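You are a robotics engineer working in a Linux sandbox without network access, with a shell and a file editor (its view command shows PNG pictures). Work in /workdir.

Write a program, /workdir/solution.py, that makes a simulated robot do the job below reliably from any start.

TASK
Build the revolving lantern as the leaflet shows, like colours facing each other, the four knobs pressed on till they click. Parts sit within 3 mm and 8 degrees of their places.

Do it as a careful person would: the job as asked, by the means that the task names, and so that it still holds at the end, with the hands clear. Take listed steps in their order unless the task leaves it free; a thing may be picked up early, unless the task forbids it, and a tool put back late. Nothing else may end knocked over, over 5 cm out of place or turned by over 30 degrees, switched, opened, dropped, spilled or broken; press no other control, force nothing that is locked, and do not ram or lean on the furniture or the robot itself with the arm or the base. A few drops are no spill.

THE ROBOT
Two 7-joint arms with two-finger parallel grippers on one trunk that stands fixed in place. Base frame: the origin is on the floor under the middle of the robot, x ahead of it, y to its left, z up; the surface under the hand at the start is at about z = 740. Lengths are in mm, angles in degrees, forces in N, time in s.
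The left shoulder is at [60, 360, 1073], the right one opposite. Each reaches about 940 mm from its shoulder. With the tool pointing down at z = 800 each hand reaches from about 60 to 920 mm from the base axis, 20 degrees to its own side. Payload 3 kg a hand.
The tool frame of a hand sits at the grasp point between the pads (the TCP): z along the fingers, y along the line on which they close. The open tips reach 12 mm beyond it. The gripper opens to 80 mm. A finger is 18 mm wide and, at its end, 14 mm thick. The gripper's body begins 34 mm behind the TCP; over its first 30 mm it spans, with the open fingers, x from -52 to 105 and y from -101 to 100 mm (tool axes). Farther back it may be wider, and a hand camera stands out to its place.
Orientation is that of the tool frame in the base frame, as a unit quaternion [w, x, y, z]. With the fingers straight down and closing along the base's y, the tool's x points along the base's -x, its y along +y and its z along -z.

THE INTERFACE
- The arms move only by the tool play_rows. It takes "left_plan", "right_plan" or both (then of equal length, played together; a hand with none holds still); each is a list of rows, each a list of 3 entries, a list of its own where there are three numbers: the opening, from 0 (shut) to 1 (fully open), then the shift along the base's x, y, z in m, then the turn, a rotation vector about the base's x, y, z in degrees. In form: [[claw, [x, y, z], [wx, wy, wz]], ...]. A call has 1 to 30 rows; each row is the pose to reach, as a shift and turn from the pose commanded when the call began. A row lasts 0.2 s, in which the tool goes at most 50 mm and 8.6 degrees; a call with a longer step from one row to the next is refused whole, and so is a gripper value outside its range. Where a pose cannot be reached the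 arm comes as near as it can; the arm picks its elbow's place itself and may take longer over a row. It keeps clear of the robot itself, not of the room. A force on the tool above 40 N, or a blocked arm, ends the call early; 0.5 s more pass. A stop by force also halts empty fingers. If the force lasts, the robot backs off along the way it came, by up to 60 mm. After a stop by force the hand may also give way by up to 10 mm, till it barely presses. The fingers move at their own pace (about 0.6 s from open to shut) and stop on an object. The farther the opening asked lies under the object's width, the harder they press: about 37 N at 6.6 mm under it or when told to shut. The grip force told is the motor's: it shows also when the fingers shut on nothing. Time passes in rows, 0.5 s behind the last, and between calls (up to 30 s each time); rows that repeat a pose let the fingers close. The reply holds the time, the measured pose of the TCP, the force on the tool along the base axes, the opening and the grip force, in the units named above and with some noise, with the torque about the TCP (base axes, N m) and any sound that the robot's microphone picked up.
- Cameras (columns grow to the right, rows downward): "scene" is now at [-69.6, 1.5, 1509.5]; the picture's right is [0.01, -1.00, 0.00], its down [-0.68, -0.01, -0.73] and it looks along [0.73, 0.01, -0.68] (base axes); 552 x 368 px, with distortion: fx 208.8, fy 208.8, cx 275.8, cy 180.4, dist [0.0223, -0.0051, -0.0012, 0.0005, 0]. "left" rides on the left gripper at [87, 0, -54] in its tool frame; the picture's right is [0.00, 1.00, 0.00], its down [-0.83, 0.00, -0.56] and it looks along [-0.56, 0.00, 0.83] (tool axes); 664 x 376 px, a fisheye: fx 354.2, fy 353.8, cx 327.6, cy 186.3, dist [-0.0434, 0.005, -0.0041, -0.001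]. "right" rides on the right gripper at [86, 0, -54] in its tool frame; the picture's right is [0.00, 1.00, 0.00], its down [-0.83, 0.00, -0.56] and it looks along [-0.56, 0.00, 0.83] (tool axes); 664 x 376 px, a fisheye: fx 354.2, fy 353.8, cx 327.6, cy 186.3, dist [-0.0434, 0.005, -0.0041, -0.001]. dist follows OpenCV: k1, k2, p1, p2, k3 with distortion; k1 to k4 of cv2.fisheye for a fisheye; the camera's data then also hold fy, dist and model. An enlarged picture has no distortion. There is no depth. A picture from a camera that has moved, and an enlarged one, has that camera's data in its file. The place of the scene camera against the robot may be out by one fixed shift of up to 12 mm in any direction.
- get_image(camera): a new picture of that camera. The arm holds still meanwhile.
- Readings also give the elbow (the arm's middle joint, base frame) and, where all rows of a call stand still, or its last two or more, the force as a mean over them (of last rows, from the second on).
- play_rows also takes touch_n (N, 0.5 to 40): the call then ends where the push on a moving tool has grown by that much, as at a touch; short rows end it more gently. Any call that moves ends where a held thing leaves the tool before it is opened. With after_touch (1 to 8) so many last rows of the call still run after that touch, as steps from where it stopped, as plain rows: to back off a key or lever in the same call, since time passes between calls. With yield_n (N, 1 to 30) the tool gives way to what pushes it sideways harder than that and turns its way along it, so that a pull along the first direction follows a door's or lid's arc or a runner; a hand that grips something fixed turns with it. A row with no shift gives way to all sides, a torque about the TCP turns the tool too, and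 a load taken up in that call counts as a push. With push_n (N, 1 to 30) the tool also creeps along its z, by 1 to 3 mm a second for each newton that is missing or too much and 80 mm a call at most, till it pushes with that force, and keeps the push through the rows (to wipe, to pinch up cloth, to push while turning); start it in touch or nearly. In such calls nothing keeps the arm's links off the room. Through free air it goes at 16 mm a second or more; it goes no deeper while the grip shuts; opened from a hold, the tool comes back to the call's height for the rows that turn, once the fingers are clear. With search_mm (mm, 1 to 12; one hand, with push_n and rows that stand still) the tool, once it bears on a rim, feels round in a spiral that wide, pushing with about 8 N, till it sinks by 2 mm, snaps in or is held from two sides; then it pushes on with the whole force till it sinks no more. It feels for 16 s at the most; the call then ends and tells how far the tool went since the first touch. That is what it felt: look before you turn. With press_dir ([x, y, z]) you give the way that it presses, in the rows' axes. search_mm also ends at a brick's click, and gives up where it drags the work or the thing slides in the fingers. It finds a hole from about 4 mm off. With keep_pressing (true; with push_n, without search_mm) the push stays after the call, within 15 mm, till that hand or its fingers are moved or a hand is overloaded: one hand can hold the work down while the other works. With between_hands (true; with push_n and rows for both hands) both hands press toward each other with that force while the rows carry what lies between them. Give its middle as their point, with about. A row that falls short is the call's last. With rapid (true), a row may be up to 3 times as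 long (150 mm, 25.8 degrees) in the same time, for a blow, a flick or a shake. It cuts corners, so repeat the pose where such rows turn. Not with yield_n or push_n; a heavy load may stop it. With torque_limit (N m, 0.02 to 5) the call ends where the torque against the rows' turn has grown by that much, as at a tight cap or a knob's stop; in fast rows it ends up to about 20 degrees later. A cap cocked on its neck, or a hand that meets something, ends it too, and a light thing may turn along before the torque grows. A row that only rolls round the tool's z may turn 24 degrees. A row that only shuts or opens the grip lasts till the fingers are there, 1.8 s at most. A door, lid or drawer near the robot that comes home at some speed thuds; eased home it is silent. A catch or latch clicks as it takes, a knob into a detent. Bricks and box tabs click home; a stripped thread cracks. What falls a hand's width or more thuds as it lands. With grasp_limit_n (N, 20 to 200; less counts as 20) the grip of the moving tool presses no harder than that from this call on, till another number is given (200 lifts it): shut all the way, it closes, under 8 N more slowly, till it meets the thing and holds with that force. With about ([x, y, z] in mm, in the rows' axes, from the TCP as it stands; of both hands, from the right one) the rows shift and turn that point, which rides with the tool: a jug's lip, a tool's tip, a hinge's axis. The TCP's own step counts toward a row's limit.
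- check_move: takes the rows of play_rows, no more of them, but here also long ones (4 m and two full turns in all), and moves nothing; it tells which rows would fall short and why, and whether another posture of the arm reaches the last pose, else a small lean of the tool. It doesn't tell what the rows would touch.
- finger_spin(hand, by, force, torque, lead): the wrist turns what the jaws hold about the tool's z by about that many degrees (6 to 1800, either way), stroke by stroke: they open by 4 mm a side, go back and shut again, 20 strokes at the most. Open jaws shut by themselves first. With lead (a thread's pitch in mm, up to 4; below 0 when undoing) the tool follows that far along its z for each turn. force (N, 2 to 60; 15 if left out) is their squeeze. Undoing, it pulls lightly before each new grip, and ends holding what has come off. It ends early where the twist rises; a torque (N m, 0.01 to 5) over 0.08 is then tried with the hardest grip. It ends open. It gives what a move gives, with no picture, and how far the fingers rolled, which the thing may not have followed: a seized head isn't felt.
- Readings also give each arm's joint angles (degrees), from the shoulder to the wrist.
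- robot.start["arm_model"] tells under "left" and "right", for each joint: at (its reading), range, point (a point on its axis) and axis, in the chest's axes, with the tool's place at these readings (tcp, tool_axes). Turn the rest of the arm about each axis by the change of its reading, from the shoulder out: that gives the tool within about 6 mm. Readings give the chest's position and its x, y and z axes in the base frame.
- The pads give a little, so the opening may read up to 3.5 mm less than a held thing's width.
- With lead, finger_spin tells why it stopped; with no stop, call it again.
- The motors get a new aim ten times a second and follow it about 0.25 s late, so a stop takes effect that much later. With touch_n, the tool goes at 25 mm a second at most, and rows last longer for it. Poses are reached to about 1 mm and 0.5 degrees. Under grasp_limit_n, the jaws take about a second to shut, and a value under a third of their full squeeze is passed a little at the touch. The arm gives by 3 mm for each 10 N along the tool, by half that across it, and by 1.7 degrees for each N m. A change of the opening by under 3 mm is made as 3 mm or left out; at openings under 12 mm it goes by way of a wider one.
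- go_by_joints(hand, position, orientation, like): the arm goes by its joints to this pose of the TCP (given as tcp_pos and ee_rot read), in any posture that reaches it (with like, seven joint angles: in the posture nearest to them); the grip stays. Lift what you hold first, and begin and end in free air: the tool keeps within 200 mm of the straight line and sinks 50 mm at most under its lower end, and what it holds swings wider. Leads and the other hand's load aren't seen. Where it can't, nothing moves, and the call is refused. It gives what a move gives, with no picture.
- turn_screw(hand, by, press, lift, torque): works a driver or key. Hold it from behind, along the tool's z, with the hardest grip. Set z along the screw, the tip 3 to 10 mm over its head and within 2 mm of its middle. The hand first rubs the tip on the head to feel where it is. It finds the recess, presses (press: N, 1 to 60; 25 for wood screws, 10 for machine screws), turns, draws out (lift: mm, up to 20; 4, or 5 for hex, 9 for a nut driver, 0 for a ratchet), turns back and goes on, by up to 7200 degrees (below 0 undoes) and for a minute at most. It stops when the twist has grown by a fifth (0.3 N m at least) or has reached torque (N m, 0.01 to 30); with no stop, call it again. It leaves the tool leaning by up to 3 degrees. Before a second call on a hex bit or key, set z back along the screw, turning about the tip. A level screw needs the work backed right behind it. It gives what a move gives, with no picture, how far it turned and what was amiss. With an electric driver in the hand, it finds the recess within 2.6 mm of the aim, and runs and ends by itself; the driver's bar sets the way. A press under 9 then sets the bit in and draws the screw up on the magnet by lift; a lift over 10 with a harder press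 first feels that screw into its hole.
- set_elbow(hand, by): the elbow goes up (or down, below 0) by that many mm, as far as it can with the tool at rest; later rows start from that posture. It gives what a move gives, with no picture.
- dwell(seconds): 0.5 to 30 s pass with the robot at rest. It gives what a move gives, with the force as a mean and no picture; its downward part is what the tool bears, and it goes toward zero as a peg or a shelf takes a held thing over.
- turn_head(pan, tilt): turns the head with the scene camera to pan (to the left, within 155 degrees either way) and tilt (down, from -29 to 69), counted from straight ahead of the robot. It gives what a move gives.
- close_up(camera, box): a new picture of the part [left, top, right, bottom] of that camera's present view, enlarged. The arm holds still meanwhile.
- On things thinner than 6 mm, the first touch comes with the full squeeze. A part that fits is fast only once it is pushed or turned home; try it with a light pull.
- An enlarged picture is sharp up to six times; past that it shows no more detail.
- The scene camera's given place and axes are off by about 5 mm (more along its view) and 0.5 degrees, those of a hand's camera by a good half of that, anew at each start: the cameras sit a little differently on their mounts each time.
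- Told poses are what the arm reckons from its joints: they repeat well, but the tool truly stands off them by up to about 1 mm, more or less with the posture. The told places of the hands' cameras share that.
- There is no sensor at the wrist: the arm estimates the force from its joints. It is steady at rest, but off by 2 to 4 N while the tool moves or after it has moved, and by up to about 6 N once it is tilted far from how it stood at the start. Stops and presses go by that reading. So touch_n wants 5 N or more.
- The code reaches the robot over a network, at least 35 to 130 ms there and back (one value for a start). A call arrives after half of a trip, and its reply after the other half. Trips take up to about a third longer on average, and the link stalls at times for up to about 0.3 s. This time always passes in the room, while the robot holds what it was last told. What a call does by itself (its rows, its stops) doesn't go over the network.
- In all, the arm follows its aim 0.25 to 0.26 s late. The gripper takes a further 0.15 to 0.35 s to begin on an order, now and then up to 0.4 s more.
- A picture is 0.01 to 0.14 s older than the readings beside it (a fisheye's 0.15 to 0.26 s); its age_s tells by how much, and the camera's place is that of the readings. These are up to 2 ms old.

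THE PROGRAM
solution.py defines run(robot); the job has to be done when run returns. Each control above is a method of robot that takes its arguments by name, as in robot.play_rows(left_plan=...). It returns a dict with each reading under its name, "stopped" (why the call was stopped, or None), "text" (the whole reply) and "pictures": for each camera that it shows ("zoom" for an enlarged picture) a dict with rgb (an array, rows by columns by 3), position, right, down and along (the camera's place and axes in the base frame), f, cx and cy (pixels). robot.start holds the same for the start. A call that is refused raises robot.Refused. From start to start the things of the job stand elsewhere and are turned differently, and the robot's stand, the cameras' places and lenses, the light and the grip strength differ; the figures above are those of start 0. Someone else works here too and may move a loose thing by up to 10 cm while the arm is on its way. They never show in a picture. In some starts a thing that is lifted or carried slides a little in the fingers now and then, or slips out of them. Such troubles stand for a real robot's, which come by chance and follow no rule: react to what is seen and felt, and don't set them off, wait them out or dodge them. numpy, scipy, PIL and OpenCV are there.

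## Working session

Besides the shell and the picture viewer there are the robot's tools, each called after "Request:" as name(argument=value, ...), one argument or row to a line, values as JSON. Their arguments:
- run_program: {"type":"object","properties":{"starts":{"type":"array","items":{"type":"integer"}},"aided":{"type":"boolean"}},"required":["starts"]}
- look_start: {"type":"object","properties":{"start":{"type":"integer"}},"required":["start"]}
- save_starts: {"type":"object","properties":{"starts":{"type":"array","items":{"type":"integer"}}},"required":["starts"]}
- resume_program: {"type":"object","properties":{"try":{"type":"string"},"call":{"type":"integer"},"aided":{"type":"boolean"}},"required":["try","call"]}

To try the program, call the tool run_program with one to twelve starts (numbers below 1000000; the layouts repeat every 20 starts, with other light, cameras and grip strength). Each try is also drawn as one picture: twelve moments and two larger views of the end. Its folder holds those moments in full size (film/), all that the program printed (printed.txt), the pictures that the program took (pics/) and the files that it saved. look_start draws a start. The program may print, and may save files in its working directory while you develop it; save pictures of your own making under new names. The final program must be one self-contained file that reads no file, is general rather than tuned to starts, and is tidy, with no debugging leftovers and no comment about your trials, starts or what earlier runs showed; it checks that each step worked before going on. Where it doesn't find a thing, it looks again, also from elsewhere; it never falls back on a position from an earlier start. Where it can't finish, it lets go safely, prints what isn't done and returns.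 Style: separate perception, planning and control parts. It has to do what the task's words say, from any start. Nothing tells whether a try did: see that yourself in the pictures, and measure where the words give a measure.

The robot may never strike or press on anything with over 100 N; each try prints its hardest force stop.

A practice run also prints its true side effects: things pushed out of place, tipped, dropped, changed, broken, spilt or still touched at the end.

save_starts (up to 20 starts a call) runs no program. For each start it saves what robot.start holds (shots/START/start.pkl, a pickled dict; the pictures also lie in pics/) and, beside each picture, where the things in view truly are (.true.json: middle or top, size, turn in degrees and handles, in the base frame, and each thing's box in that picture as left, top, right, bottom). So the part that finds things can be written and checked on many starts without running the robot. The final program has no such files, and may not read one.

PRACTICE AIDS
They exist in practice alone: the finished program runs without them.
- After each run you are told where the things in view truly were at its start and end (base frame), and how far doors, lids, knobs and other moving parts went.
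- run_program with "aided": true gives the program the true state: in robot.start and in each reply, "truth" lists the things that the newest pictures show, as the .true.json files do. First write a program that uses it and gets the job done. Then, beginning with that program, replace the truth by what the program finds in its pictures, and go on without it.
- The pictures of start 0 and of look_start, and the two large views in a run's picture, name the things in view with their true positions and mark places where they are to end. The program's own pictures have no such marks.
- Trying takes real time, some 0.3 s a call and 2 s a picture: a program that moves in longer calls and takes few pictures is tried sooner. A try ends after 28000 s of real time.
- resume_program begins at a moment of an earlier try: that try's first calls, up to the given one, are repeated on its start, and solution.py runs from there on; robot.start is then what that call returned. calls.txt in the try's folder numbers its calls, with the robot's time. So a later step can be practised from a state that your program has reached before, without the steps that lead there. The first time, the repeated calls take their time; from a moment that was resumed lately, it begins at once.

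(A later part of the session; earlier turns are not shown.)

```bash
cd /workdir && cat src/a_geometry.py src/b_parts.py
```

```text
import copy
import itertools
from dataclasses import dataclass, field

import cv2
import numpy as np
from scipy import ndimage, optimize
from scipy.spatial.transform import Rotation

# =============================================================================
# Geometry: poses are 4 x 4 matrices, lengths in mm, angles in degrees
# =============================================================================

UP = np.array([0.0, 0.0, 1.0])


def turn(vector):
    return Rotation.from_rotvec(vector, degrees=True).as_matrix()


def turn_between(start, end):
    """The rotation vector, in base axes, that takes one pose's axes to the other's."""
    return Rotation.from_matrix(end[:3, :3] @ start[:3, :3].T).as_rotvec(degrees=True)


def pose(position=(0, 0, 0), yaw=0.0, axes=None):
    matrix = np.eye(4)
    matrix[:3, :3] = turn([0, 0, yaw]) if axes is None else axes
    matrix[:3, 3] = position
    return matrix


def inverse(matrix):
    return pose(-matrix[:3, 3] @ matrix[:3, :3], axes=matrix[:3, :3].T)


def moved(matrix, points):
    return np.asarray(points, float) @ matrix[:3, :3].T + matrix[:3, 3]


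def shifted(matrix, shift):
    return pose(matrix[:3, 3] + shift, axes=matrix[:3, :3])


def raised(matrix, height):
    return shifted(matrix, height * UP)


def lengthwise(matrix, length):
    return shifted(matrix, length * matrix[:3, 2])


def small_motion(twist):
    return pose(twist[:3], axes=turn(twist[3:]))


def offset_between(start, end):
    return np.r_[end[:3, 3] - start[:3, 3], turn_between(start, end)]


def angle_between(start, end):
    return float(np.linalg.norm(turn_between(start, end)))


def blend(start, end, share):
    return pose(start[:3, 3] + share * (end[:3, 3] - start[:3, 3]),
                axes=turn(share * turn_between(start, end)) @ start[:3, :3])


def yaw_of(matrix):
    return np.degrees(np.arctan2(matrix[1, 0], matrix[0, 0]))


def tilt_of(matrix):
    return np.degrees(np.arccos(np.clip(matrix[2, 2], -1, 1)))


def wrapped(angle, period=360.0):
    return (angle + period / 2) % period - period / 2


def unit(vectors):
    return vectors / np.maximum(np.linalg.norm(vectors, axis=-1, keepdims=True), 1e-9)


def distance(first, second):
    return float(np.linalg.norm(first[:3, 3] - second[:3, 3]))


def tool_axes(yaw, pitch=0.0):
    """Fingers down, closing level; with pitch they lean toward `yaw`, away from the camera's side."""
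    return turn([0, 0, yaw]) @ turn([0, -pitch, 0]) @ np.diag([-1.0, 1.0, -1.0])


class Mesh:
    """Triangles with a material each, and the edges between them."""

    def __init__(self, *pieces):
        self.pieces = pieces
        corners, triangles, materials = [], [], []
        for rings, material in pieces:
            count, sides = rings.shape[:2]
            index = sum(map(len, corners)) + np.arange(count * sides).reshape(count, sides)
            after = np.roll(index, -1, axis=1)
            faces = np.concatenate([np.stack([index[:-1], after[:-1], after[1:]], -1),
                                    np.stack([index[:-1], after[1:], index[1:]], -1)]).reshape(-1, 3)
            corners.append(rings.reshape(-1, 3))
            triangles.append(faces)
            materials += [material] * len(faces)
        self.corners = np.concatenate(corners)
        triangles = np.concatenate(triangles)
        a, b, c = self.corners[triangles].transpose(1, 0, 2)
        normals = np.cross(b - a, c - a)
        real = np.linalg.norm(normals, axis=1) > 1e-6
        self.triangles, self.normals = triangles[real], unit(normals[real])
        self.materials = np.array(materials)[real]
        self.edges, self.edge_faces = self._edges()
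        self.centre = (self.corners.min(0) + self.corners.max(0)) / 2
        self.radius = np.linalg.norm(self.corners - self.centre, axis=1).max()

    def _edges(self):
        faces_of = {}
        for face, triangle in enumerate(self.triangles):
            for i, j in itertools.combinations(sorted(triangle), 2):
                faces_of.setdefault((i, j), []).append(face)
        bent = [(edge, (faces[0], faces[-1])) for edge, faces in faces_of.items()
                if len(faces) == 1 or self.normals[faces[0]] @ self.normals[faces[1]] < 0.9999]
        return np.array([edge for edge, _ in bent]), np.array([faces for _, faces in bent])


def joined(bodies):
    """One mesh made of several (mesh, pose)."""
    return Mesh(*[(moved(at, rings), material) for mesh, at in bodies for rings, material in mesh.pieces])


def lathe(profile, material, at=(0, 0, 0), sides=24):
    """A turned piece; the (radius, height) profile runs upward along the outer side."""
    angles = np.arange(sides) * 2 * np.pi / sides
    rings = [np.c_[r * np.cos(angles), r * np.sin(angles), np.full(sides, z)] for r, z in profile]
    return np.array(rings) + at, material


def square_lathe(profile, material, at=(0, 0, 0)):
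    rings = [[(h, -h, z), (h, h, z), (-h, h, z), (-h, -h, z)] for h, z in profile]
    return np.array(rings, float) + at, material


def block(low, high, material):
    low, high = np.array(low, float), np.array(high, float)
    rings, _ = square_lathe([(0, -1), (1, -1), (1, 1), (0, 1)], material)
    return rings * (high - low) / 2 + (high + low) / 2, material


# =============================================================================
# The kit: shapes of the parts, and where the leaflet puts them on the base
# =============================================================================

GREEN, RED, WOOD, BRASS, WHITE, STEEL, BLACK, BROWN, YELLOW, DARK = range(10)
MATERIAL_COLOURS = [(0.39, 0.50, 0.43), (0.46, 0.15, 0.14), (0.55, 0.45, 0.26), (0.38, 0.31, 0.10),
                    (0.62, 0.62, 0.60), (0.45, 0.45, 0.45), (0.12, 0.12, 0.12), (0.36, 0.25, 0.15),
                    (0.68, 0.57, 0.18), (0.14, 0.11, 0.09)]

TABLE_Z = 740.0
CORNERS = ((1, 1), (1, -1), (-1, 1), (-1, -1))
BASE_HALF, BASE_FLOOR = 90.0, 22.0
ROD_OFFSET, ROD_TOP = 65.0, 167.0
RING_OFFSET, RING_TOP, BOSS_TOP, SOCKET_TOP = 36.0, 29.0, 36.0, 27.0
POST_LENGTH, PANEL_SIZE, TOP_PLATE, SPINDLE_LENGTH = 124.0, 116.0, 8.5, 93.0
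POST_RACK_FLOOR, PANEL_RACK_FLOOR, PANEL_SLOTS = 12.0, 10.0, (-72, -24, 24, 72)


def ring(outer, inner, top, at, bore):
    """A brass ring on the base; its walls mirror the red floor."""
    return [lathe([(outer, BASE_FLOOR), (outer, top)], RED, at), lathe([(outer, top), (inner, top)], BRASS, at),
            lathe([(inner, top), (inner, BASE_FLOOR)], bore, at)]


def base_mesh():
    slab = [(0, 3), (87.5, 3), (89.3, 3.8), (90, 5.6), (90, 19.4), (89.3, 21.2), (87.5, 22), (0, 22)]
    pieces = [square_lathe(slab, RED)] + ring(11, 7.7, BOSS_TOP, (0, 0, 0), DARK)
    for side in (1, -1):
        pieces += ring(22, 20, RING_TOP, (0, side * RING_OFFSET, 0), RED)
    for i, j in CORNERS:
        at = (i * ROD_OFFSET, j * ROD_OFFSET, 0)
        wall = [(13.6, BASE_FLOOR), (13.6, SOCKET_TOP), (11.6, SOCKET_TOP), (10.8, SOCKET_TOP - 1), (10.8, BASE_FLOOR)]
        rod = [(3, BASE_FLOOR), (3, ROD_TOP - 1.5), (1.7, ROD_TOP), (0, ROD_TOP)]
        pieces += [square_lathe(wall, RED, at), lathe(rod, STEEL, at, 12)]
    return Mesh(*pieces)


def post_mesh():
    ribs = [block((6.1 * i - 3.9, 6.1 * j - 3.9, 0), (6.1 * i + 3.9, 6.1 * j + 3.9, POST_LENGTH), WOOD)
            for i, j in CORNERS]
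    bore = lathe([(0, -0.05), (3.45, -0.05), (3.45, POST_LENGTH + 0.05), (0, POST_LENGTH + 0.05)], DARK, sides=12)
    return Mesh(*ribs, block((-5.5, -5.5, 0), (5.5, 5.5, POST_LENGTH), WOOD), bore)


def panel_mesh(*colour):
    """A panel, with its coloured field where the colour is given."""
    half = PANEL_SIZE / 2
    return Mesh(block((-half, -1.5, 0), (half, 1.5, PANEL_SIZE), WOOD),
                *[block((-50, -1.55, half - 50), (50, 1.55, half + 50), material) for material in colour])


def top_mesh():
    frame = square_lathe([(52, 0), (77.8, 0), (77.8, TOP_PLATE), (52, TOP_PLATE), (52, 0)], RED)
    legs = [block((-6.8, y - 7.8, TOP_PLATE), (6.8, y + 7.8, 29), RED) for y in (63.6, -63.6)]
    holes = [lathe([(4, TOP_PLATE + 0.05), (0, TOP_PLATE + 0.05)], DARK, (i * ROD_OFFSET, j * ROD_OFFSET, 0), 16)
             for i, j in CORNERS]
    return Mesh(frame, block((-6.8, -71.4, 28.6), (6.8, 71.4, 43.5), RED), *legs, *holes)


def wheel_mesh():
    """The drum, its vanes as a disc of no sure colour, and the hub."""
    return Mesh(lathe([(0, 0), (43.7, 0), (43.7, 38), (41.2, 38)], WHITE, sides=32),
                lathe([(41.2, 38), (41.2, 37), (0, 37)], STEEL, sides=32),
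                lathe([(7.1, 37), (7.1, 59), (5, 62), (0, 62)], YELLOW, sides=16))


def finger_mesh(width):
    """The fingers in the tool frame, a little oversize, for telling what they hide."""
    pieces = []
    for side in (1, -1):
        for inner, outer, low, high in ((0, 15.5, -7, 12.5), (7, 27, -36, -6)):
            y = sorted([side * (width / 2 + inner), side * (width / 2 + outer)])
            pieces.append(block((-10, y[0], low), (10, y[1], high), BLACK))
    return Mesh(*pieces)


HAND = Mesh(block((-23, -104, -126), (23, 104, -34), BLACK), block((-52, -17, -80), (-19, 17, -42), BLACK),
            block((76, -13, -78), (108, 13, -44), BLACK), block((19, -6, -96), (80, 6, -70), BLACK),
            lathe([(0, -260), (48, -260), (48, -104), (0, -104)], BLACK, sides=12))


@dataclass(eq=False)
class Kind:
    """A sort of part. Its frame stands upright with the origin in the middle of its underside."""
    name: str
    mesh: Mesh
    period: float = 0.0       # the turn about its axis after which it is the same; 0 for a round part
    width: float = 0.0        # across the jaws
    grips: tuple = ()         # places of the TCP in the part's frame, the best first
    pitches: tuple = ()       # leans of the tool, the best first
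    entry: float = 0.0        # how far above its seat it first meets the lantern
    grip_yaw: float = 0.0
    squeeze: float = 200.0
    proud: float = 4.0        # how far above its seat it may stay when it is set in lightly

    @property
    def height(self):
        return self.mesh.corners[:, 2].max()

    @property
    def stands(self):
        """Whether it can be picked up and stood on the table."""
        return self.width > 4

    @property
    def opening(self):
        return max(self.width + 10, 16)


BASE = Kind("base", base_mesh(), 180, 22, ((0, 0, 37),), (0, 8, 15), grip_yaw=90)
LIGHT = Kind("tea light", Mesh(lathe([(0, 0), (18.1, 0), (18.1, 19), (0, 19)], WHITE),
                               lathe([(3, 19), (4.2, 24.3), (1, 33.5), (0, 33.5)], BRASS, sides=12)),
             width=36, grips=((0, 0, 22),), pitches=(4, 8, 0, 15), entry=7, squeeze=25)
SPINDLE = Kind("spindle", Mesh(lathe([(0, 0), (7, 0), (7, 29), (0, 29)], BRASS),
                               lathe([(2.2, 29), (2.2, 87), (0.7, 93), (0, 93)], STEEL, sides=12)),
               width=4.4, grips=((0, 0, 80), (0, 0, 86)), pitches=(15, 20, 8, 25, 0, 30, 35, 40, 45), entry=14)
WHEEL = Kind("shadow wheel", wheel_mesh(), width=14, grips=((0, 0, 56),), pitches=(0, 8, 15, 22), entry=15)
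POST = Kind("post", post_mesh(), 90, 20, ((0, 0, 117),), (20, 25, 15, 30, 10, 35, 40, 0, 45, -25, -35, -45),
            entry=145, proud=3.0)
PANEL, RED_PANEL, YELLOW_PANEL = (
    Kind(name, panel_mesh(*colour), 180, 3, ((0, 0, 106), (-20, 0, 106)),
         (15, 20, 10, 25, 30, 0, 35, -15, -25), entry=119, proud=8.0)
    for name, *colour in (("panel",), ("red panel", RED), ("yellow panel", YELLOW)))
PANELS = (RED_PANEL, YELLOW_PANEL)
TOP = Kind("top", top_mesh(), 180, 13.6, ((0, 0, 39),), (0, 10, 20, 30, -10, -20), entry=21, grip_yaw=90)
KNOB = Kind("knob", Mesh(lathe([(0, 0), (8.5, 0), (8.5, 17.2), (4, 23), (0, 23)], BRASS)),
            width=17, grips=((0, 0, 18),), pitches=(0, 10, 20, -15, 27, -28), entry=12.5)
POST_RACK = Kind("post rack", Mesh(block((-25, -138, 0), (25, 138, POST_RACK_FLOOR), BROWN),
                                   lathe([(11.5, 12), (11.5, 22), (8.5, 22), (8.5, 12)], BROWN, (0, -108, 0))), 360)
PANEL_RACK = Kind("panel rack", Mesh(block((-45, -95, 0), (45, 95, PANEL_RACK_FLOOR), BROWN), *[
    block((-45, slot + y - 2.5, PANEL_RACK_FLOOR), (45, slot + y + 2.5, 33), BROWN)
    for slot in PANEL_SLOTS for y in (4.7, -4.7)]), 180)
LEAFLET = Kind("leaflet", Mesh(*[block((9.4 * k, -230, 17.6 * k), (9.4 * k + 10, 230, 17.6 * k + 17.6), WHITE)
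                                 for k in range(15)]), 360)
LEAFLET_FOOT = Mesh(block((0, -214, 0), (1, 214, 40), WHITE), block((-30, -214, 0), (0, 214, 0.1), GREEN))

RACK_CONTENTS = {
    POST_RACK: [(SPINDLE, pose((0, -108, POST_RACK_FLOOR)))]
    + [(POST, pose((0, y, POST_RACK_FLOOR))) for y in (-54, 0, 54, 108)],
    PANEL_RACK: [(PANEL, pose((0, y, PANEL_RACK_FLOOR))) for y in PANEL_SLOTS]}

WHEEL_SEAT, KNOB_STROKE = 67.5, 2.0
SLIDE_ALLOWANCE = 20.0        # how far a part may have slid down in the fingers unnoticed
LIFTS = {SPINDLE: 25, POST: 70, RED_PANEL: 40, YELLOW_PANEL: 40}


def corner_seats(height):
    return [pose((i * ROD_OFFSET, j * ROD_OFFSET, height)) for i, j in CORNERS]


# The leaflet's steps in their order; the base's y runs through its rings.
STEPS = (
    [(LIGHT, pose((0, side * RING_OFFSET, BASE_FLOOR))) for side in (-1, 1)]
    + [(SPINDLE, pose((0, 0, BASE_FLOOR))), (WHEEL, pose((0, 0, WHEEL_SEAT)))]
    + [(POST, seat) for seat in corner_seats(BASE_FLOOR)]
    + [(RED_PANEL, pose((side * ROD_OFFSET, 0, SOCKET_TOP), 90)) for side in (1, -1)]
    + [(YELLOW_PANEL, pose((0, side * ROD_OFFSET, SOCKET_TOP))) for side in (1, -1)]
    + [(TOP, pose((0, 0, BASE_FLOOR + POST_LENGTH)))]
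    + [(KNOB, seat) for seat in corner_seats(BASE_FLOOR + POST_LENGTH + TOP_PLATE)])


@dataclass(eq=False)
class Thing:
    """A thing, with the pose where it was last known to be."""
    kind: Kind
    at: np.ndarray = field(default_factory=pose)
    lost: bool = False
    held: bool = False
    rack: object = None       # the rack that it stands in
    misses: int = 0           # how often it was not where it was believed to be
    clicked: bool = False

    @property
    def body(self):
        return self.kind.mesh, self.at


class Bench:
    """What is believed to stand where. The poses of the built parts are kept in the base's frame."""

    def __init__(self):
        self.base, self.built = Thing(BASE), []
        self.fixtures = [Thing(kind) for kind in (POST_RACK, PANEL_RACK, LEAFLET)]
        self.loose = [Thing(kind) for kind in (TOP, WHEEL, LIGHT, LIGHT, KNOB, KNOB, KNOB, KNOB)]
        self.loose += [Thing(kind, at, rack=rack)
                       for rack in self.fixtures for kind, at in RACK_CONTENTS.get(rack.kind, [])]

    def on_table(self):
        """The things that stand on the table by themselves, the large ones first."""
        things = self.fixtures + [part for part in self.loose if not (part.rack or part.held)]
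        return [self.base] + sorted(things, key=lambda thing: (thing.kind is LEAFLET) - thing.kind.mesh.radius)

    def missing(self):
        return [thing for thing in self.on_table() if thing.lost]

    def laden(self, thing):
        """The mesh of a thing together with the parts that stand on it."""
        riders = [part.body for part in self.built] if thing is self.base else [
            (part.kind.mesh, inverse(thing.at) @ part.at) for part in self.loose if part.rack is thing and not part.held]
        return joined([(thing.kind.mesh, pose())] + riders) if riders else thing.kind.mesh

    def relocate(self, thing, at):
        for part in self.loose:
            if part.rack is thing:
                part.at = at @ inverse(thing.at) @ part.at
        thing.at, thing.lost = at, False

    def imagine(self, site=None, gone=(), new=(), built=()):
        """The bench as it would be after some changes."""
        other = copy.copy(self)
        other.base = self.base if site is None else Thing(BASE, site)
        other.loose = [part for part in self.loose if part not in gone] + list(new)
        other.built = self.built + list(built)
        return other

    def lantern(self, without=None):
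        return [self.base.body] + [(part.kind.mesh, self.base.at @ part.at) for part in self.built if part is not without]

    def surroundings(self, without=None):
        return [thing.body for thing in self.fixtures + self.loose if thing is not without and not thing.held]

    def bodies(self, without=None):
        return self.lantern(without) + self.surroundings(without)
```

```bash
cd /workdir && cat src/c_vision.py src/d_survey.py
```

```text
# =============================================================================
# Perception: pictures, and fitting the parts' shapes to the edges in them
# =============================================================================

def tones(rgb):
    """Two hue features and a faint brightness feature of balanced colours."""
    total = rgb.sum(-1) + 0.08
    return np.stack([(rgb[..., 0] - rgb[..., 1]) / total, (rgb[..., 1] - rgb[..., 2]) / total,
                     0.06 * np.log(total)], -1)


MATERIAL_TONES = tones(np.array(MATERIAL_COLOURS))


class View:
    """An enlarged picture with balanced colours.

    `camera` has the axes right, down and along; `tool` is the hand that carried it; `blinds` are the hands in view.
    """

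    def __init__(self, picture, gains):
        self.rgb = np.asarray(picture["rgb"], np.float32)[..., :3] * np.asarray(gains, np.float32) / 255
        self.told = camera_pose(picture)
        self.camera = self.told
        self.focal, self.centre = picture["f"], np.array([picture["cx"], picture["cy"]])
        self.size = np.array(self.rgb.shape[1::-1])
        self.tool, self.blinds = None, []

    @property
    def eye(self):
        return self.camera[:3, 3]

    def project(self, points):
        local = moved(inverse(self.camera), points)
        return self.centre + self.focal * local[..., :2] / np.maximum(local[..., 2:], 1.0)

    def depth(self, points):
        return (points - self.eye) @ self.camera[:3, 2]

    def rays(self, pixels):
        flat = (np.asarray(pixels, float) - self.centre) / self.focal
        return np.concatenate([flat, np.ones_like(flat[..., :1])], -1) @ self.camera[:3, :3].T

    def on_level(self, pixels, height):
        rays = self.rays(pixels)
        return self.eye + rays * (height - self.eye[2]) / np.minimum(rays[..., 2:], -1e-3)

    def shows(self, points, margin=0.0):
        pixels = self.project(points)
        return np.all((pixels >= margin) & (pixels <= self.size - 1 - margin), -1) & (self.depth(points) > 10)

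    def colours(self, pixels):
        flat = np.asarray(pixels, np.float32).reshape(len(pixels), -1, 2)
        colours = cv2.remap(self.rgb, flat, None, cv2.INTER_LINEAR, borderMode=cv2.BORDER_REPLICATE)
        return colours.reshape(np.shape(pixels)[:-1] + (3,))


def camera_pose(picture):
    axes = np.array([picture["right"], picture["down"], picture["along"]], float).T
    return pose(picture["position"], axes=Rotation.from_matrix(axes).as_matrix())


class Sight:
    """Casts rays from a view into a list of (mesh, pose)."""

    def __init__(self, view, bodies):
        self.view = view
        corners = np.concatenate([moved(at, mesh.corners)[mesh.triangles] for mesh, at in bodies])
        normals = np.concatenate([mesh.normals @ at[:3, :3].T for mesh, at in bodies])
        materials = np.concatenate([mesh.materials for mesh, _ in bodies])
        owners = np.concatenate([np.full(len(mesh.triangles), k) for k, (mesh, _) in enumerate(bodies)])
        pixels = view.project(corners)
        offsets = np.einsum("ij,ij->i", corners[:, 0] - view.eye, normals)
        keep = ((offsets < 0) & (view.depth(corners).max(1) > 5)
                & np.all((pixels.max(1) >= 0) & (pixels.min(1) <= view.size), -1))
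        spokes = unit(corners[keep] - view.eye)
        self.walls = np.cross(spokes, np.roll(spokes, -1, axis=1)).transpose(1, 2, 0).astype(np.float32)
        self.offsets, self.normals = offsets[keep], normals[keep]
        self.materials, self.owners = materials[keep], owners[keep]

    def cast(self, pixels):
        """Depth, material, normal and body of what each pixel shows; the table where nothing is hit."""
        rays = self.view.rays(pixels)
        count = len(rays)
        depth, material = np.full(count, 1e6), np.full(count, GREEN)
        normal, owner = np.tile(UP, (count, 1)), np.full(count, -1)
        ray, face = np.nonzero(np.all(rays.astype(np.float32) @ self.walls <= 0, axis=0))
        reach = self.offsets[face] / np.minimum(np.einsum("ij,ij->i", rays[ray], self.normals[face]), -1e-9)
        order = np.argsort(-reach)
        ray, face = ray[order], face[order]
        depth[ray], material[ray] = reach[order], self.materials[face]
        normal[ray], owner[ray] = self.normals[face], self.owners[face]
        return depth, material, normal, owner


class Outline:
    """Points on the edges of a mesh that a view should show, each with the change of tone across it."""

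    def __init__(self, view, mesh, at, others=(), count=450):
        self.view = view
        edge, share = self._spread(view, mesh, at, count)
        ends = mesh.corners[mesh.edges[edge]]
        local = ends[:, 0] + share[:, None] * (ends[:, 1] - ends[:, 0])
        points = moved(at, local)
        pixels = view.project(points)
        along = unit(view.project(moved(at, local + 0.1 * unit(ends[:, 1] - ends[:, 0]))) - pixels)
        across = np.c_[-along[:, 1], along[:, 0]]
        sight = Sight(view, [(mesh, at), *others, *view.blinds])
        _, near_material, near_normal, near_owner = sight.cast(pixels - 1.2 * across)
        _, far_material, far_normal, far_owner = sight.cast(pixels + 1.2 * across)
        visible = (sight.cast(pixels)[0] > view.depth(points) - 1.0) & ((near_owner == 0) | (far_owner == 0))
        for side in (-7, 7):
            visible &= sight.cast(pixels + side * across)[1] != BLACK
        contrast = MATERIAL_TONES[far_material] - MATERIAL_TONES[near_material]
        coloured = (np.linalg.norm(contrast, axis=1) > 0.07) & (near_material != STEEL) & (far_material != STEEL)
        shaded = (near_material != far_material) | (np.einsum("ij,ij->i", near_normal, far_normal) < 0.7)
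        keep = visible & (coloured | shaded) & view.shows(points, 6)
        self.edge, self.share = edge[keep], share[keep]
        self.local, self.pixels = local[keep], pixels[keep]
        self.along, self.across = along[keep], across[keep]
        self.contrast, self.coloured = contrast[keep], coloured[keep]
        self.points = points[keep]
        self.scale = view.focal / view.depth(self.points)

    @staticmethod
    def _spread(view, mesh, at, count):
        """Evenly spaced places on the silhouette and on the sharp edges that face the camera."""
        ends = mesh.corners[mesh.edges]
        normals = mesh.normals[mesh.edge_faces]
        facing = np.einsum("ikj,ij->ik", normals, moved(inverse(at), view.eye) - ends[:, 0]) > 0
        sharp = np.einsum("ij,ij->i", normals[:, 0], normals[:, 1]) < 0.7
        sharp |= mesh.edge_faces[:, 0] == mesh.edge_faces[:, 1]
        chosen = np.flatnonzero((facing[:, 0] != facing[:, 1]) | (sharp & facing[:, 0]))
        pixels = np.clip(view.project(moved(at, ends[chosen])), -view.size, 2 * view.size)
        lengths = np.linalg.norm(pixels[:, 1] - pixels[:, 0], axis=1) + 1e-6
        marks = np.cumsum(lengths)
        places = np.arange(2.0, marks[-1], max(3.0, marks[-1] / (2 * count)))
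        which = np.searchsorted(marks, places)
        return chosen[which], 1 - (marks[which] - places) / lengths[which]

    def __len__(self):
        return len(self.pixels)

    def scan(self, reach):
        """Measures, out to `reach` mm across every point, how much the picture looks like its edge."""
        half = int(np.clip(reach * self.scale.max(), 4, 160)) + 4
        self.offsets = np.arange(-half, half + 1.0)
        self.reach = np.clip(reach * self.scale, 3, half - 4)
        grid = (self.pixels[:, None, None] + self.offsets[:, None, None] * self.across[:, None, None]
                + np.arange(-2.0, 3)[:, None] * self.along[:, None, None])
        colours = self.view.colours(grid).mean(2)
        change = ndimage.gaussian_filter1d(tones(colours), 1.3, axis=1, order=1) * 4.5
        size = np.linalg.norm(self.contrast, axis=1)[:, None]
        by_hue = np.einsum("ijk,ik->ij", change, unit(self.contrast)) / np.maximum(size, 0.07)
        by_shade = np.linalg.norm(change * [1, 1, 3], axis=2) / 0.1
        self.response = np.where(self.coloured[:, None], by_hue, by_shade).clip(0)
        self.slope = np.linalg.norm(ndimage.gaussian_filter1d(colours, 1.0, axis=1, order=1), axis=2)
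        return self

    def matches(self):
        """Where each edge was found, in pixels, and how far that is to be trusted."""
        rows = np.arange(len(self))
        peak = self.response >= ndimage.maximum_filter1d(self.response, 3, axis=1)
        away = np.abs(self.offsets) / self.reach[:, None]
        merit = np.where(peak & (away <= 1), np.minimum(self.response, 0.8) * (1 - 0.6 * away), 0)
        best = merit.argmax(1).clip(2, len(self.offsets) - 3)
        trust = np.where(merit.max(1) > 0, np.clip((self.response[rows, best] - 0.2) / 0.3, 0, 1), 0)
        best = best - 1 + self.slope[rows[:, None], best[:, None] + [-1, 0, 1]].argmax(1)
        before, here, after = (self.slope[rows, best + step] for step in (-1, 0, 1))
        finer = np.clip(0.5 * (after - before) / np.maximum(2 * here - before - after, 1e-6), -0.7, 0.7)
        found = self.pixels + (self.offsets[best] + finer)[:, None] * self.across
        return found, trust * np.where(self.coloured, 1.0, 0.4)

    def misses(self, at, found):
        return np.einsum("ij,ij->i", found - self.view.project(moved(at, self.local)), self.across)

    def levers(self, frame):
        """How many pixels each edge moves per mm and degree that the mesh moves in `frame`."""
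        view = self.view
        slant = np.einsum("ij,ij->i", self.across, (self.pixels - view.centre) / view.focal)
        push = self.scale[:, None] * np.c_[self.across, -slant] @ view.camera[:3, :3].T
        moment = np.radians(np.cross(self.points - frame[:3, 3], push))
        return np.c_[push @ frame[:3, :3], moment @ frame[:3, :3]]


def firm_weights(outline, misses, trust, tolerance):
    """Least-squares weights that ignore edges found farther off than about `tolerance` mm."""
    limit = np.maximum(tolerance * outline.scale, 1.0)
    noise = np.hypot(0.5, 0.05 * outline.scale)
    return trust / (1 + (misses / limit) ** 2) ** 2 / noise ** 2 * min(1.0, 40 / len(outline))


@dataclass
class Fit:
    at: np.ndarray
    support: float
    covariance: np.ndarray


def best_twist(outlines, frame, spread, generator):
    """Searches the motions within `spread` for the one that lays the most edges on strong responses."""
    levers = [outline.levers(frame) for outline in outlines]
    centres, width = np.zeros((1, 6)), spread.copy()
    for _ in range(5):
        twists = np.concatenate([centres, centres[generator.integers(len(centres), size=700)]
                                 + generator.normal(size=(700, 6)) * width])
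        scores = -0.004 * np.sum((twists / spread) ** 2, axis=1)
        for outline, lever in zip(outlines, levers):
            blur = max(0.3 * np.median(np.linalg.norm(lever * width, axis=1)), 0.6)
            weight = np.where(outline.coloured, 1.0, 0.3)
            merit = ndimage.maximum_filter1d(np.minimum(outline.response, 0.7), 2 * int(blur) + 1, axis=1)
            merit = ndimage.gaussian_filter1d(merit, blur / 2, axis=1) * (weight / weight.sum())[:, None]
            columns = np.rint(twists @ lever.T - outline.offsets[0]).astype(int).clip(0, len(outline.offsets) - 1)
            scores += merit[np.arange(len(outline)), columns].sum(1) / len(outlines)
        centres, width = twists[np.argsort(-scores)[:25]], width * 0.5
    return centres[0]


def fit_pose(views, mesh, guess, spread, frame=None, others=()):
    """Fits a mesh to the views. `spread` tells how far it may have moved along and about `frame`'s axes."""
    frame = pose(guess[:3, 3]) if frame is None else frame
    spread = np.maximum(np.array(spread, float), 1e-3)
    leeway = max(spread[:3].max(), np.radians(spread[3:].max()) * mesh.radius)
    twist, information, support = np.zeros(6), np.diag(spread ** -2.0), 0.0
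    generator = np.random.default_rng(0)

    def placed():
        return frame @ small_motion(twist) @ inverse(frame) @ guess

    def scanned(reach):
        outlines = [Outline(view, mesh, placed(), others) for view in views]
        return [outline.scan(reach) for outline in outlines if len(outline) >= 12]

    share = 1.0
    while share == 1.0 or share * leeway > 1.5:
        outlines = scanned(3 * leeway * share)
        if not outlines:
            return Fit(guess, 0.0, np.diag(spread ** 2))
        twist += best_twist(outlines, frame @ small_motion(twist), spread * share, generator)
        share *= 0.3
    for reach in (1.6, 0.9, 0.6):
        outlines = scanned(reach)
        if not outlines:
            return Fit(guess, 0.0, np.diag(spread ** 2))
        matches = [outline.matches() for outline in outlines]
        levers = [outline.levers(frame @ small_motion(twist)) for outline in outlines]
        for _ in range(4):
            information, pull, agreed = np.diag(spread ** -2.0), -twist / spread ** 2, []
            for outline, (found, trust), lever in zip(outlines, matches, levers):
                misses = outline.misses(placed(), found)
                weights = firm_weights(outline, misses, trust, 0.4 * reach)
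                information += lever.T @ (weights[:, None] * lever)
                pull += lever.T @ (weights * misses)
                close = np.abs(misses) < np.maximum(0.7 * outline.scale, 1.3)
                agreed.append((close & (trust > 0.1))[outline.coloured])
            twist += np.linalg.solve(information, pull)
        agreed = np.concatenate(agreed)
        support = agreed.sum() / max(len(agreed), 20)
    return Fit(placed(), float(support), np.linalg.inv(information))


# =============================================================================
# Perception: finding things on the table by their colours and sizes
# =============================================================================

FAMILIES = ((GREEN,), (RED,), (WOOD, BRASS, BROWN, YELLOW), (WHITE, STEEL, BLACK, DARK))
FAMILY_OF = np.array([[material in family for family in FAMILIES].index(True) for material in range(DARK + 1)])


def table_gains(pictures):
    """The gains that give the table top, the commonest greenish colour in the pictures, its known colour."""
    colours = np.concatenate([np.asarray(picture["rgb"], float)[::4, ::4, :3].reshape(-1, 3) for picture in pictures])
    colours = colours[colours[:, 1] > np.maximum(colours[:, 0], 30)]
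    greenness = (2 * colours[:, 1] - colours[:, 0] - colours[:, 2]) / colours.sum(1)
    typical = np.median(colours[greenness > np.median(greenness)], axis=0)
    hues = tones(colours / 255)[:, :2]
    for _ in range(3):
        typical = np.median(colours[np.linalg.norm(hues - tones(typical / 255)[:2], axis=1) < 0.03], axis=0)
    return np.array(MATERIAL_COLOURS[GREEN]) / (typical / 255)


def family_shares(rgb):
    """How much each colour belongs to each family of materials."""
    apart = np.sum((tones(rgb)[..., None, :2] - MATERIAL_TONES[:, :2]) ** 2, axis=-1) / (2 * 0.03 ** 2)
    apart = np.stack([apart[..., list(family)].min(-1) for family in FAMILIES], -1)
    likely = np.exp(apart.min(-1, keepdims=True) - apart)
    return (likely / likely.sum(-1, keepdims=True)).astype(np.float32)


class Probes:
    """Points spread over the surface of a mesh as it rests on the table, and the hull of its bulky pieces."""

    def __init__(self, mesh, rest, count=260):
        generator = np.random.default_rng(0)
        corners = moved(rest, mesh.corners)
        triangles, normals = corners[mesh.triangles], mesh.normals @ rest[:3, :3].T
        areas = np.linalg.norm(np.cross(*(triangles[:, 1:] - triangles[:, :1]).transpose(1, 0, 2)), axis=1)
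        areas = np.cumsum(areas * (normals[:, 2] > -0.5))
        faces = generator.permutation(np.searchsorted(areas, (np.arange(count) + 0.5) / count * areas[-1]))
        self.points = np.einsum("ij,ijk->ik", generator.dirichlet((1, 1, 1), count), triangles[faces])
        self.normals, self.families = normals[faces], FAMILY_OF[mesh.materials[faces]]
        bulk = triangles[mesh.materials != STEEL].reshape(-1, 3)
        self.hull = bulk[np.unique((bulk @ generator.normal(size=(3, 60))).argmax(0))]


class Chart:
    """Pictures taken from one place, laid flat on the table top."""

    CELL, LOW, HIGH = 2.0, np.array([470.0, -600.0]), np.array([1230.0, 700.0])
    AROUND = np.array([(np.cos(a), np.sin(a)) for a in np.arange(12) * np.pi / 6]).T

    def __init__(self, views):
        self.views, self.eye, self.known = views, views[0].eye, []
        xs, ys = (np.arange(low, high, self.CELL) for low, high in zip(self.LOW, self.HIGH))
        grid = np.stack(np.meshgrid(xs, ys, [TABLE_Z], indexing="ij"), -1)[:, :, 0]
        rgb, self.open = np.zeros(grid.shape), np.zeros(grid.shape[:2], np.uint8)
        for view in views:
            shown = view.shows(grid)
            rgb[shown], self.open[shown] = view.colours(view.project(grid))[shown], 1
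        self.shares = family_shares(rgb)
        self.layers = {}

    def cells(self, points):
        flat = self.eye[:2] + (points[..., :2] - self.eye[:2]) * (
            (self.eye[2] - TABLE_Z) / np.maximum(self.eye[2] - points[..., 2:], 1.0))
        return (flat - self.LOW) / self.CELL

    def explain(self, mesh, at):
        """Takes what a known thing covers out of the search."""
        self.known.append((mesh, at))
        self.layers = {}
        for rings, _ in mesh.pieces:
            outline = cv2.convexHull(np.rint(self.cells(moved(at, rings))[..., ::-1]).astype(np.int32).reshape(-1, 2))
            cv2.fillConvexPoly(self.open, outline, 0)
            cv2.polylines(self.open, [outline], True, 0, 4)

    def _evidence(self, blur):
        """One layer for each family, and a last one for anything but table."""
        if blur not in self.layers:
            anything = 1 - self.shares[..., :1]
            layers = np.concatenate([1 - anything, (anything + self.shares[..., 1:]) / 2, anything], -1)
            layers[self.open == 0] = (0.4, 0.4, 0.4, 0.4, 0.0)
            layers = cv2.GaussianBlur(layers, (0, 0), blur / self.CELL)
            self.layers[blur] = np.pad(layers, ((1, 1), (1, 1), (0, 0)))
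        return self.layers[blur]

    def _scores(self, evidence, probes, places, count):
        """For places (x, y, yaw): the share of the mesh that shows its colours, less what spills over its outline."""
        def read(cells, layer):
            index = np.clip(np.rint(cells) + 1, 0, np.array(evidence.shape[:2]) - 1).astype(int)
            return evidence[index[..., 0], index[..., 1], layer]

        axes = turn(np.outer(places[:, 2], UP)).transpose(0, 2, 1)
        origins = np.c_[places[:, :2], np.full(len(places), TABLE_Z)][:, None]
        toward = unit(self.eye - origins) @ axes.transpose(0, 2, 1)
        weights = np.maximum(toward[:, 0] @ probes.normals[:count].T, 0)
        covered = read(self.cells(probes.points[:count] @ axes + origins), probes.families[:count])
        hull = self.cells(probes.hull @ axes + origins)
        rim = np.take_along_axis(hull, (hull @ self.AROUND).argmax(1)[..., None], 1) + self.AROUND.T * 7 / self.CELL
        rim = np.concatenate([rim, (rim + np.roll(rim, 1, axis=1)) / 2], 1)
        return np.sum(weights * covered, 1) / weights.sum(1) - 0.6 * read(rim, -1).mean(1)

    def search(self, mesh, low, high, rest=np.eye(4)):
        """The pose, between these bounds on (x, y, yaw), where the colours suit the mesh best, and its score."""
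        probes, generator = Probes(mesh, rest), np.random.default_rng(0)
        step = np.clip(mesh.radius / 6, 5, 16)
        width = np.array([step, step, np.degrees(1.5 * step / mesh.radius)])
        places = np.stack(np.meshgrid(*map(np.arange, low, np.add(high, 1e-3), width)), -1).reshape(-1, 3)
        scores = np.concatenate([self._scores(self._evidence(step / 3), probes, some, 60)
                                 for some in np.array_split(places, len(places) // 2000 + 1)])
        for kept in (80, 40, 20, 8):
            places, width = places[np.argsort(-scores)[:kept]], width / 2
            places = np.concatenate([places, places[generator.integers(len(places), size=300)]
                                     + generator.normal(size=(300, 3)) * width]).clip(low, high)
            scores = self._scores(self._evidence(max(width[0] / 2, 1.0)), probes, places, None)
        x, y, yaw = places[scores.argmax()]
        return pose((x, y, TABLE_Z), yaw) @ rest, float(scores.max())

    def find(self, mesh, low, high, rest=np.eye(4)):
        """Searches by colour in narrow ranges of yaw and lets the edges decide. Gives a pose, or None."""
        cuts = np.linspace(low[2], high[2], max(int((high[2] - low[2]) / 20), 1) + 1)
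        guesses = [self.search(mesh, (*low[:2], start), (*high[:2], end), rest) for start, end in zip(cuts, cuts[1:])]
        least = max(0.5, max(score for _, score in guesses) - 0.15)
        spread = (6, 6, 3, 0, 0, 6 if high[2] > low[2] else 0)
        fits = [(fit_pose(self.views, mesh, at, spread, others=self.known), score)
                for at, score in guesses if score >= least]
        fit, score = max(fits, key=lambda pair: pair[0].support + pair[1], default=(None, 0))
        if not fit or fit.support < 0.28 or fit.support + score < 1.0:
            return None
        ray = fit.at[:3, 3] - self.eye
        return shifted(fit.at, ray * (TABLE_Z + rest[2, 3] - fit.at[2, 3]) / ray[2])
```

```bash
cd /workdir && cat src/e_cameras.py src/g_control.py
```

```text
# =============================================================================
# Perception: the cameras, their errors, and the measurements the job asks for
# =============================================================================

def told_tool(reading, side):
    w, x, y, z = reading[side + "_ee_rot"]
    return pose(reading[side + "_tcp_pos"], axes=Rotation.from_quat([x, y, z, w]).as_matrix())


class Camera:
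    """One of the robot's cameras; `error` leads from its told pose to its true one."""

    def __init__(self, robot, name):
        self.robot, self.name = robot, name
        self.lens = robot.start["pictures"][name]
        self.size = np.array(np.shape(self.lens["rgb"])[1::-1])
        self.error, self.gains = np.eye(4), None

    def _close_ups(self, boxes):
        pictures = [self.robot.close_up(camera=self.name, box=np.ravel(box).tolist())["pictures"]["zoom"]
                    for box in boxes]
        if self.gains is None:
            self.gains = table_gains(pictures)
        views = [View(picture, self.gains) for picture in pictures]
        for view in views:
            view.camera = view.told @ self.error
        return views


class HeadCamera(Camera):
    PAN, TILT = 4, 42
    WORK_AREA = np.array([(x, y, z) for x, z in ((480, TABLE_Z), (1000, 900)) for y in (-430, 540)])

    def __init__(self, robot):
        super().__init__(robot, "scene")
        robot.turn_head(pan=self.PAN, tilt=self.TILT)
        view = View(robot.get_image(camera="scene")["pictures"]["scene"], (1, 1, 1))
        corners = view.project(self.WORK_AREA).clip(2, self.size - 2)
        (left, top), (right, bottom) = corners.min(0), corners.max(0)
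        middle = (left + right) / 2
        self.boxes = [(left, top, middle + 2, bottom), (middle - 2, top, right, bottom)]

    def views(self):
        return self._close_ups(self.boxes)

    def calibrate(self, base_at):
        """Corrects the camera's pose by where the bare base seems to stand; tells whether that worked."""
        views, (x, y), yaw = self.views(), base_at[:2, 3], yaw_of(base_at)
        seen = Chart(views).find(BASE.mesh, (x - 50, y - 50, yaw - 5), (x + 50, y + 50, yaw + 5))
        if seen is None:
            return False
        camera = shifted(views[0].camera, base_at[:3, 3] - seen[:3, 3])
        for view in views:
            view.camera = camera
        fit = fit_pose(views, BASE.mesh, base_at, (4, 4, 8, 0.2, 0.2, 0.4), frame=camera)
        self.error = inverse(views[0].told) @ base_at @ inverse(fit.at) @ camera
        return True


class HandCamera(Camera):
    def __init__(self, robot, side):
        super().__init__(robot, side)
        self.mount = inverse(told_tool(robot.start, side)) @ camera_pose(self.lens)

    def view(self, tool, points, border=12.0):
        """An enlarged picture of these points, with `border` mm around them, from the hand as it stands."""
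        local = moved(inverse(tool @ self.mount @ self.error), points)
        angles = np.arctan2(np.linalg.norm(local[:, :2], axis=1), local[:, 2]).clip(0, 1.2)
        radii = angles * np.polyval(np.r_[self.lens["dist"][::-1], 1], angles ** 2)
        pixels = (self.lens["cx"], self.lens["cy"]) + self.lens["f"] * radii[:, None] * unit(local[:, :2])
        pad = border * self.lens["f"] / np.linalg.norm(local, axis=1).mean()
        low, high = (pixels.min(0) - pad).clip(0, self.size), (pixels.max(0) + pad).clip(0, self.size)
        half = np.minimum(max((high - low).max(), 60), self.size) / 2
        centre = np.clip((low + high) / 2, half, self.size - half)
        view, = self._close_ups([(centre - half, centre + half)])
        view.tool = view.told @ inverse(self.mount)
        return view

    def calibrate(self, views, fits):
        """Finds the camera's error from fits of the base in several views; gives the base's true pose, or None."""
        arm_noise = np.diag([0.35] * 3 + [0.05] * 3) ** 2
        whiteners = [np.linalg.cholesky(np.linalg.inv(fit.covariance + arm_noise)).T for fit in fits]

        def base_at(values):
            return pose(values[6:9], values[9])

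        def misfits(values):
            seen = [view.camera @ inverse(view.told @ small_motion(values[:6])) @ base_at(values) for view in views]
            return np.concatenate([values[:3] / 3, values[3:6] / 0.4, [(values[8] - TABLE_Z) / 0.3]] + [
                whitener @ offset_between(at, fit.at) for whitener, at, fit in zip(whiteners, seen, fits)])

        first = np.r_[np.zeros(6), fits[0].at[:3, 3], yaw_of(fits[0].at)]
        values = optimize.least_squares(misfits, first, loss="soft_l1", f_scale=2.0).x
        if np.abs(misfits(values)).max() > 7:
            return None
        self.error = small_motion(values[:6])
        return base_at(values)


SEARCH_LOW, SEARCH_HIGH = (505, -500), (1000, 600)


def search_for(chart, bench, thing, nearby=False):
    """The pose of a thing, near where it last stood or anywhere in the chart, or None."""
    if thing.kind is LEAFLET:
        at, score = chart.search(LEAFLET_FOOT, (860, -250, -30), (1160, 250, 30))
        return at if score > 0.4 else None
    mesh, place, yaw = bench.laden(thing), thing.at[:2, 3], yaw_of(thing.at)
    if nearby and not place.any():
        return None
    if nearby:
        swing = 5 if thing.kind.period else 0
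        return chart.find(mesh, (*place - 22, yaw - swing), (*place + 22, yaw + swing))
    swing = thing.kind.period / 2 if mesh is thing.kind.mesh else 60
    return chart.find(mesh, (*SEARCH_LOW, yaw - swing), (*SEARCH_HIGH, yaw + swing))


def find_lost(views, bench):
    """Finds what it can of the lost things: where they last stood, or else anywhere in the views."""
    chart = Chart(views)
    for blind in views[0].blinds:
        chart.explain(*blind)
    for thing in bench.on_table():
        if not thing.lost:
            chart.explain(bench.laden(thing), thing.at)
    for nearby in (True, False):
        for thing in bench.missing():
            at = search_for(chart, bench, thing, nearby)
            if at is not None:
                bench.relocate(thing, at)
                chart.explain(bench.laden(thing), at)


def fit_loose(view, bench, part):
    """Fits a part that stands on the table or in its rack, near where it is believed to be."""
    lean = 1.0 if part.rack else 0.0
    spread = np.array([3, 3, 0, lean, lean / 2, 2 if part.kind.period else 0])
    others = bench.bodies(part)
    fits = [fit_pose([view], part.kind.mesh, part.at, scale * spread + (0, 0, 0.7, 0, 0, 0), part.at, others)
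            for scale in (1, 3)]
    fit = fits[1] if fits[1].support > fits[0].support + 0.08 else fits[0]
    fit.at[2, 3] = part.at[2, 3]
    return fit


def fit_held(views, bench, kind, tool, held):
    """Fits a part between the fingers; unless it is just as believed, it may have slid down or swung round."""
    frame = pose(tool[:3, 3], axes=held[:3, :3]) @ pose(yaw=kind.grip_yaw)
    twist, others = 1.0 if kind.period else 0, bench.bodies()
    best = fit_pose(views, kind.mesh, held, (1.5, 1.5, 1.5, 1.2, 1.2, twist), frame, others)
    to_beat = best.support + 0.08
    for drop, swing in ((0, 0), (8, 0), (18, 0), (0, 12), (0, -12), (0, 24), (0, -24), (0, 36), (0, -36)):
        if best.support > 0.8 or (swing and best.support > 0.65):
            break
        guess = frame @ small_motion(np.array([0, 0, -drop, 0, swing, 0])) @ inverse(frame) @ held
        fit = fit_pose(views, kind.mesh, guess, (6, 1.5, 5, 1.2, 4, twist), frame, others)
        if fit.support > to_beat:
            best, to_beat = fit, fit.support
    return best


def fit_lantern(views, bench, spread):
    """Fits the base, with the posts and the top that are on it, as one body."""
    firm = [part for part in bench.built if part.kind in (POST, TOP)]
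    others = bench.surroundings() + [(part.kind.mesh, bench.base.at @ part.at)
                                     for part in bench.built if part not in firm]
    mesh = joined([(BASE.mesh, pose())] + [part.body for part in firm])
    return fit_pose(views, mesh, bench.base.at, spread, frame=raised(bench.base.at, 80), others=others)


def anchor(view, bench):
    """Nudges a view's camera so that it shows the lantern where that is believed to stand; gives the support."""
    fit = fit_lantern([view], bench, (0.8, 0.8, 0.8, 0.12, 0.12, 0.12))
    if fit.support > 0.4:
        view.camera = bench.base.at @ inverse(fit.at) @ view.camera
    return fit.support


def redness(view, bench, panel):
    """Of the panel's coloured field that the view shows: how much is red, and how many points that rests on."""
    field = np.array([(x, 0, z) for x in np.linspace(-42, 42, 15) for z in np.linspace(16, 100, 15)])
    points = moved(panel.at, field)
    pixels = view.project(points[view.shows(points, 3)])
    _, material, _, owner = Sight(view, [(RED_PANEL.mesh, panel.at), *bench.bodies(panel), *view.blinds]).cast(pixels)
    pixels = pixels[(owner == 0) & (material == RED)]
    if not len(pixels):
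        return 0.5, 0
    _, red, yellow, _ = family_shares(view.colours(pixels)).sum(0)
    return red / max(red + yellow, 1e-6), len(pixels)


# =============================================================================
# Control: one arm's moves
# =============================================================================

class Setback(Exception):
    """A step did not work; it may be tried again."""


class Slip(Setback):
    """A part has left the fingers."""


def paced(path, step=36.0, swing=7.0):
    """Row poses along a path, starting and ending gently."""
    costs = [max(distance(a, b) / step, angle_between(a, b) / swing, 1e-6) for a, b in zip(path, path[1:])]
    marks = np.r_[0, np.cumsum(costs)]
    count = int(np.ceil(marks[-1] + 1))
    speeds = np.ones(count)
    speeds[[0, -1]] = 0.5
    places = np.interp(np.cumsum(speeds) / speeds.sum() * marks[-1], marks, np.arange(len(path)))
    pairs = [(min(int(place), len(path) - 2), place) for place in places]
    return [blend(path[k], path[k + 1], place - k) for k, place in pairs]


class Arm:
    """`tool` is the hand's measured pose; `aim` follows the commanded one, from which the rows are counted."""

    def __init__(self, robot, side):
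        self.robot, self.side = robot, side
        self.model = ArmModel(robot.start, side)
        self.camera = HandCamera(robot, side)
        self.claw, self.clicks = 1.0, 0
        self.part, self.hold = None, None     # what it carries, and that part's pose in the tool frame
        self._note(robot.start)
        self.aim = self.tool

    def _note(self, reply):
        self.tool = told_tool(reply, self.side)
        self.width = reply[self.side + "_grip_width"]
        self.joints = np.array(reply[self.side + "_joint angles"], float)
        self.clicks += any(line.startswith("heard") and ("snap" in line or "click" in line)
                           for line in reply["text"].splitlines())

    def _follow(self, last, stopped):
        way = (last - self.aim)[:3, 3]
        share = (self.tool - self.aim)[:3, 3] @ way / max(way @ way, 1e-6) if stopped else 1.0
        aimed = blend(self.aim, last, share)
        agrees = distance(aimed, self.tool) < 2 and angle_between(aimed, self.tool) < 1
        self.aim = blend(aimed, self.tool, 0.3) if agrees else self.tool

    def _batch(self, poses):
        return list(itertools.takewhile(lambda at: angle_between(self.aim, at) < 100, poses[:30]))

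    def play(self, poses, **options):
        """Runs one row for each pose; gives the reason why it stopped early, or None."""
        while poses:
            batch = self._batch(poses)
            rows = [[self.claw, ((at - self.aim)[:3, 3] / 1000).tolist(), turn_between(self.aim, at).tolist()]
                    for at in batch]
            reply = self.robot.play_rows(**{self.side + "_plan": rows}, **options)
            stopped, poses = reply["stopped"], poses[len(batch):]
            self._note(reply)
            if poses and not stopped:
                self.aim = batch[-1]
            else:
                self._follow(batch[-1], stopped)
            if self.part and ("left the tool" in (stopped or "") or self.width < 0.4 * self.part.kind.width):
                raise Slip(f"the {self.part.kind.name} slipped out of the {self.side} hand")
            if stopped:
                return stopped
        return None

    def skin(self):
        """Points on the hand and its load, in the tool frame; the load may hang lower than believed."""
        carried = [moved(self.hold @ pose((0, 0, -drop)), mesh_skin(self.part.kind.mesh))
                   for drop in (0, SLIDE_ALLOWANCE) if self.part]
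        return np.concatenate([HAND_SKIN, finger_skin(max(self.width, 80 * self.claw)), *carried])

    def aloft(self, relief, tool):
        """The pose straight above `tool` where the hand and its load are at the cruising level."""
        points = moved(tool, self.skin())
        return raised(tool, max(relief.climb(points), relief.lift(points, 6.0), 0))

    def travel(self, relief, target, rest=2):
        """Goes over everything on the table to a pose in free air."""
        rows = paced(plan_route(self.model, relief, self.aim, target, self.skin()))
        rows += [target] * rest
        while rows:
            leg = self._batch(rows)
            stopped, rows = self.play(leg), rows[len(leg):]
            if stopped:
                raise Setback(f"the {self.side} hand did not get through: {stopped}")
            self.raise_elbow()
        if distance(self.tool, target) > 8:
            raise Setback(f"the {self.side} hand did not get through: out of reach")

    def raise_elbow(self):
        """Brings the elbow back up where it has wandered to the side, with the tool at rest."""
        (wanted,), spare = self.model.solve([self.aim])
        if spare > 0 and abs(self.joints[2] - wanted[2]) > 25:
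            self._note(self.robot.set_elbow(hand=self.side, by=300))
            if abs(self.joints[2] - wanted[2]) > 25 and self.model.detour(self.joints, wanted) < 6:
                self.swing_to(self.aim, wanted)

    def swing_to(self, target, posture):
        x, y, z, w = Rotation.from_matrix(target[:3, :3]).as_quat()
        self._note(self.robot.go_by_joints(hand=self.side, position=target[:3, 3].tolist(), orientation=[w, x, y, z],
                                           like=posture.tolist()))
        self._follow(target, None)

    def glide(self, target, step=20.0, rest=1):
        return self.play(paced([self.aim, target], step) + [target] * rest)

    def rise(self, height, step=20.0):
        return self.glide(raised(self.aim, height), step, rest=2)

    def lower(self, depth, careful=(), touch=7.0):
        """Goes straight down, slowly within the `careful` ranges of depth, and stops at a touch."""
        depths = [0.0]
        while depths[-1] < depth:
            ahead = min([start for start, end in careful if end > depths[-1]], default=depth) - depths[-1]
            depths.append(min(depths[-1] + np.clip(ahead, 1.5, 20), depth))
        return self.play([raised(self.aim, -down) for down in depths[1:]], touch_n=touch)

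    def descend(self, target):
        """Goes over a pose and feels its way down to it."""
        height = self.aim[2, 3] - target[2, 3]
        if self.glide(raised(target, height)) or self.lower(self.aim[2, 3] - target[2, 3]):
            self.rise(20)
            raise Setback(f"the {self.side} hand met something on its way down")

    def press(self, force):
        self.play([self.aim] * 10, push_n=force, press_dir=[0, 0, -1])

    def open(self, width):
        self.claw = min(width / 80, 1.0)
        self.play([self.aim])

    def shut(self, squeeze=200.0):
        self.claw = 0.0
        self.play([self.aim] * 2, grasp_limit_n=squeeze)

    def feels(self, width):
        return width - 3.8 < self.width < width + 2.5 and self.width > 1.0

    def blinds(self, own):
        """The hand and its load as they hide things from its own camera, or from another."""
        load = [(self.part.kind.mesh, self.tool @ self.hold)] if self.part else []
        return [(finger_mesh(self.width), self.tool)] + ([] if own else [(HAND, self.tool)]) + load
```

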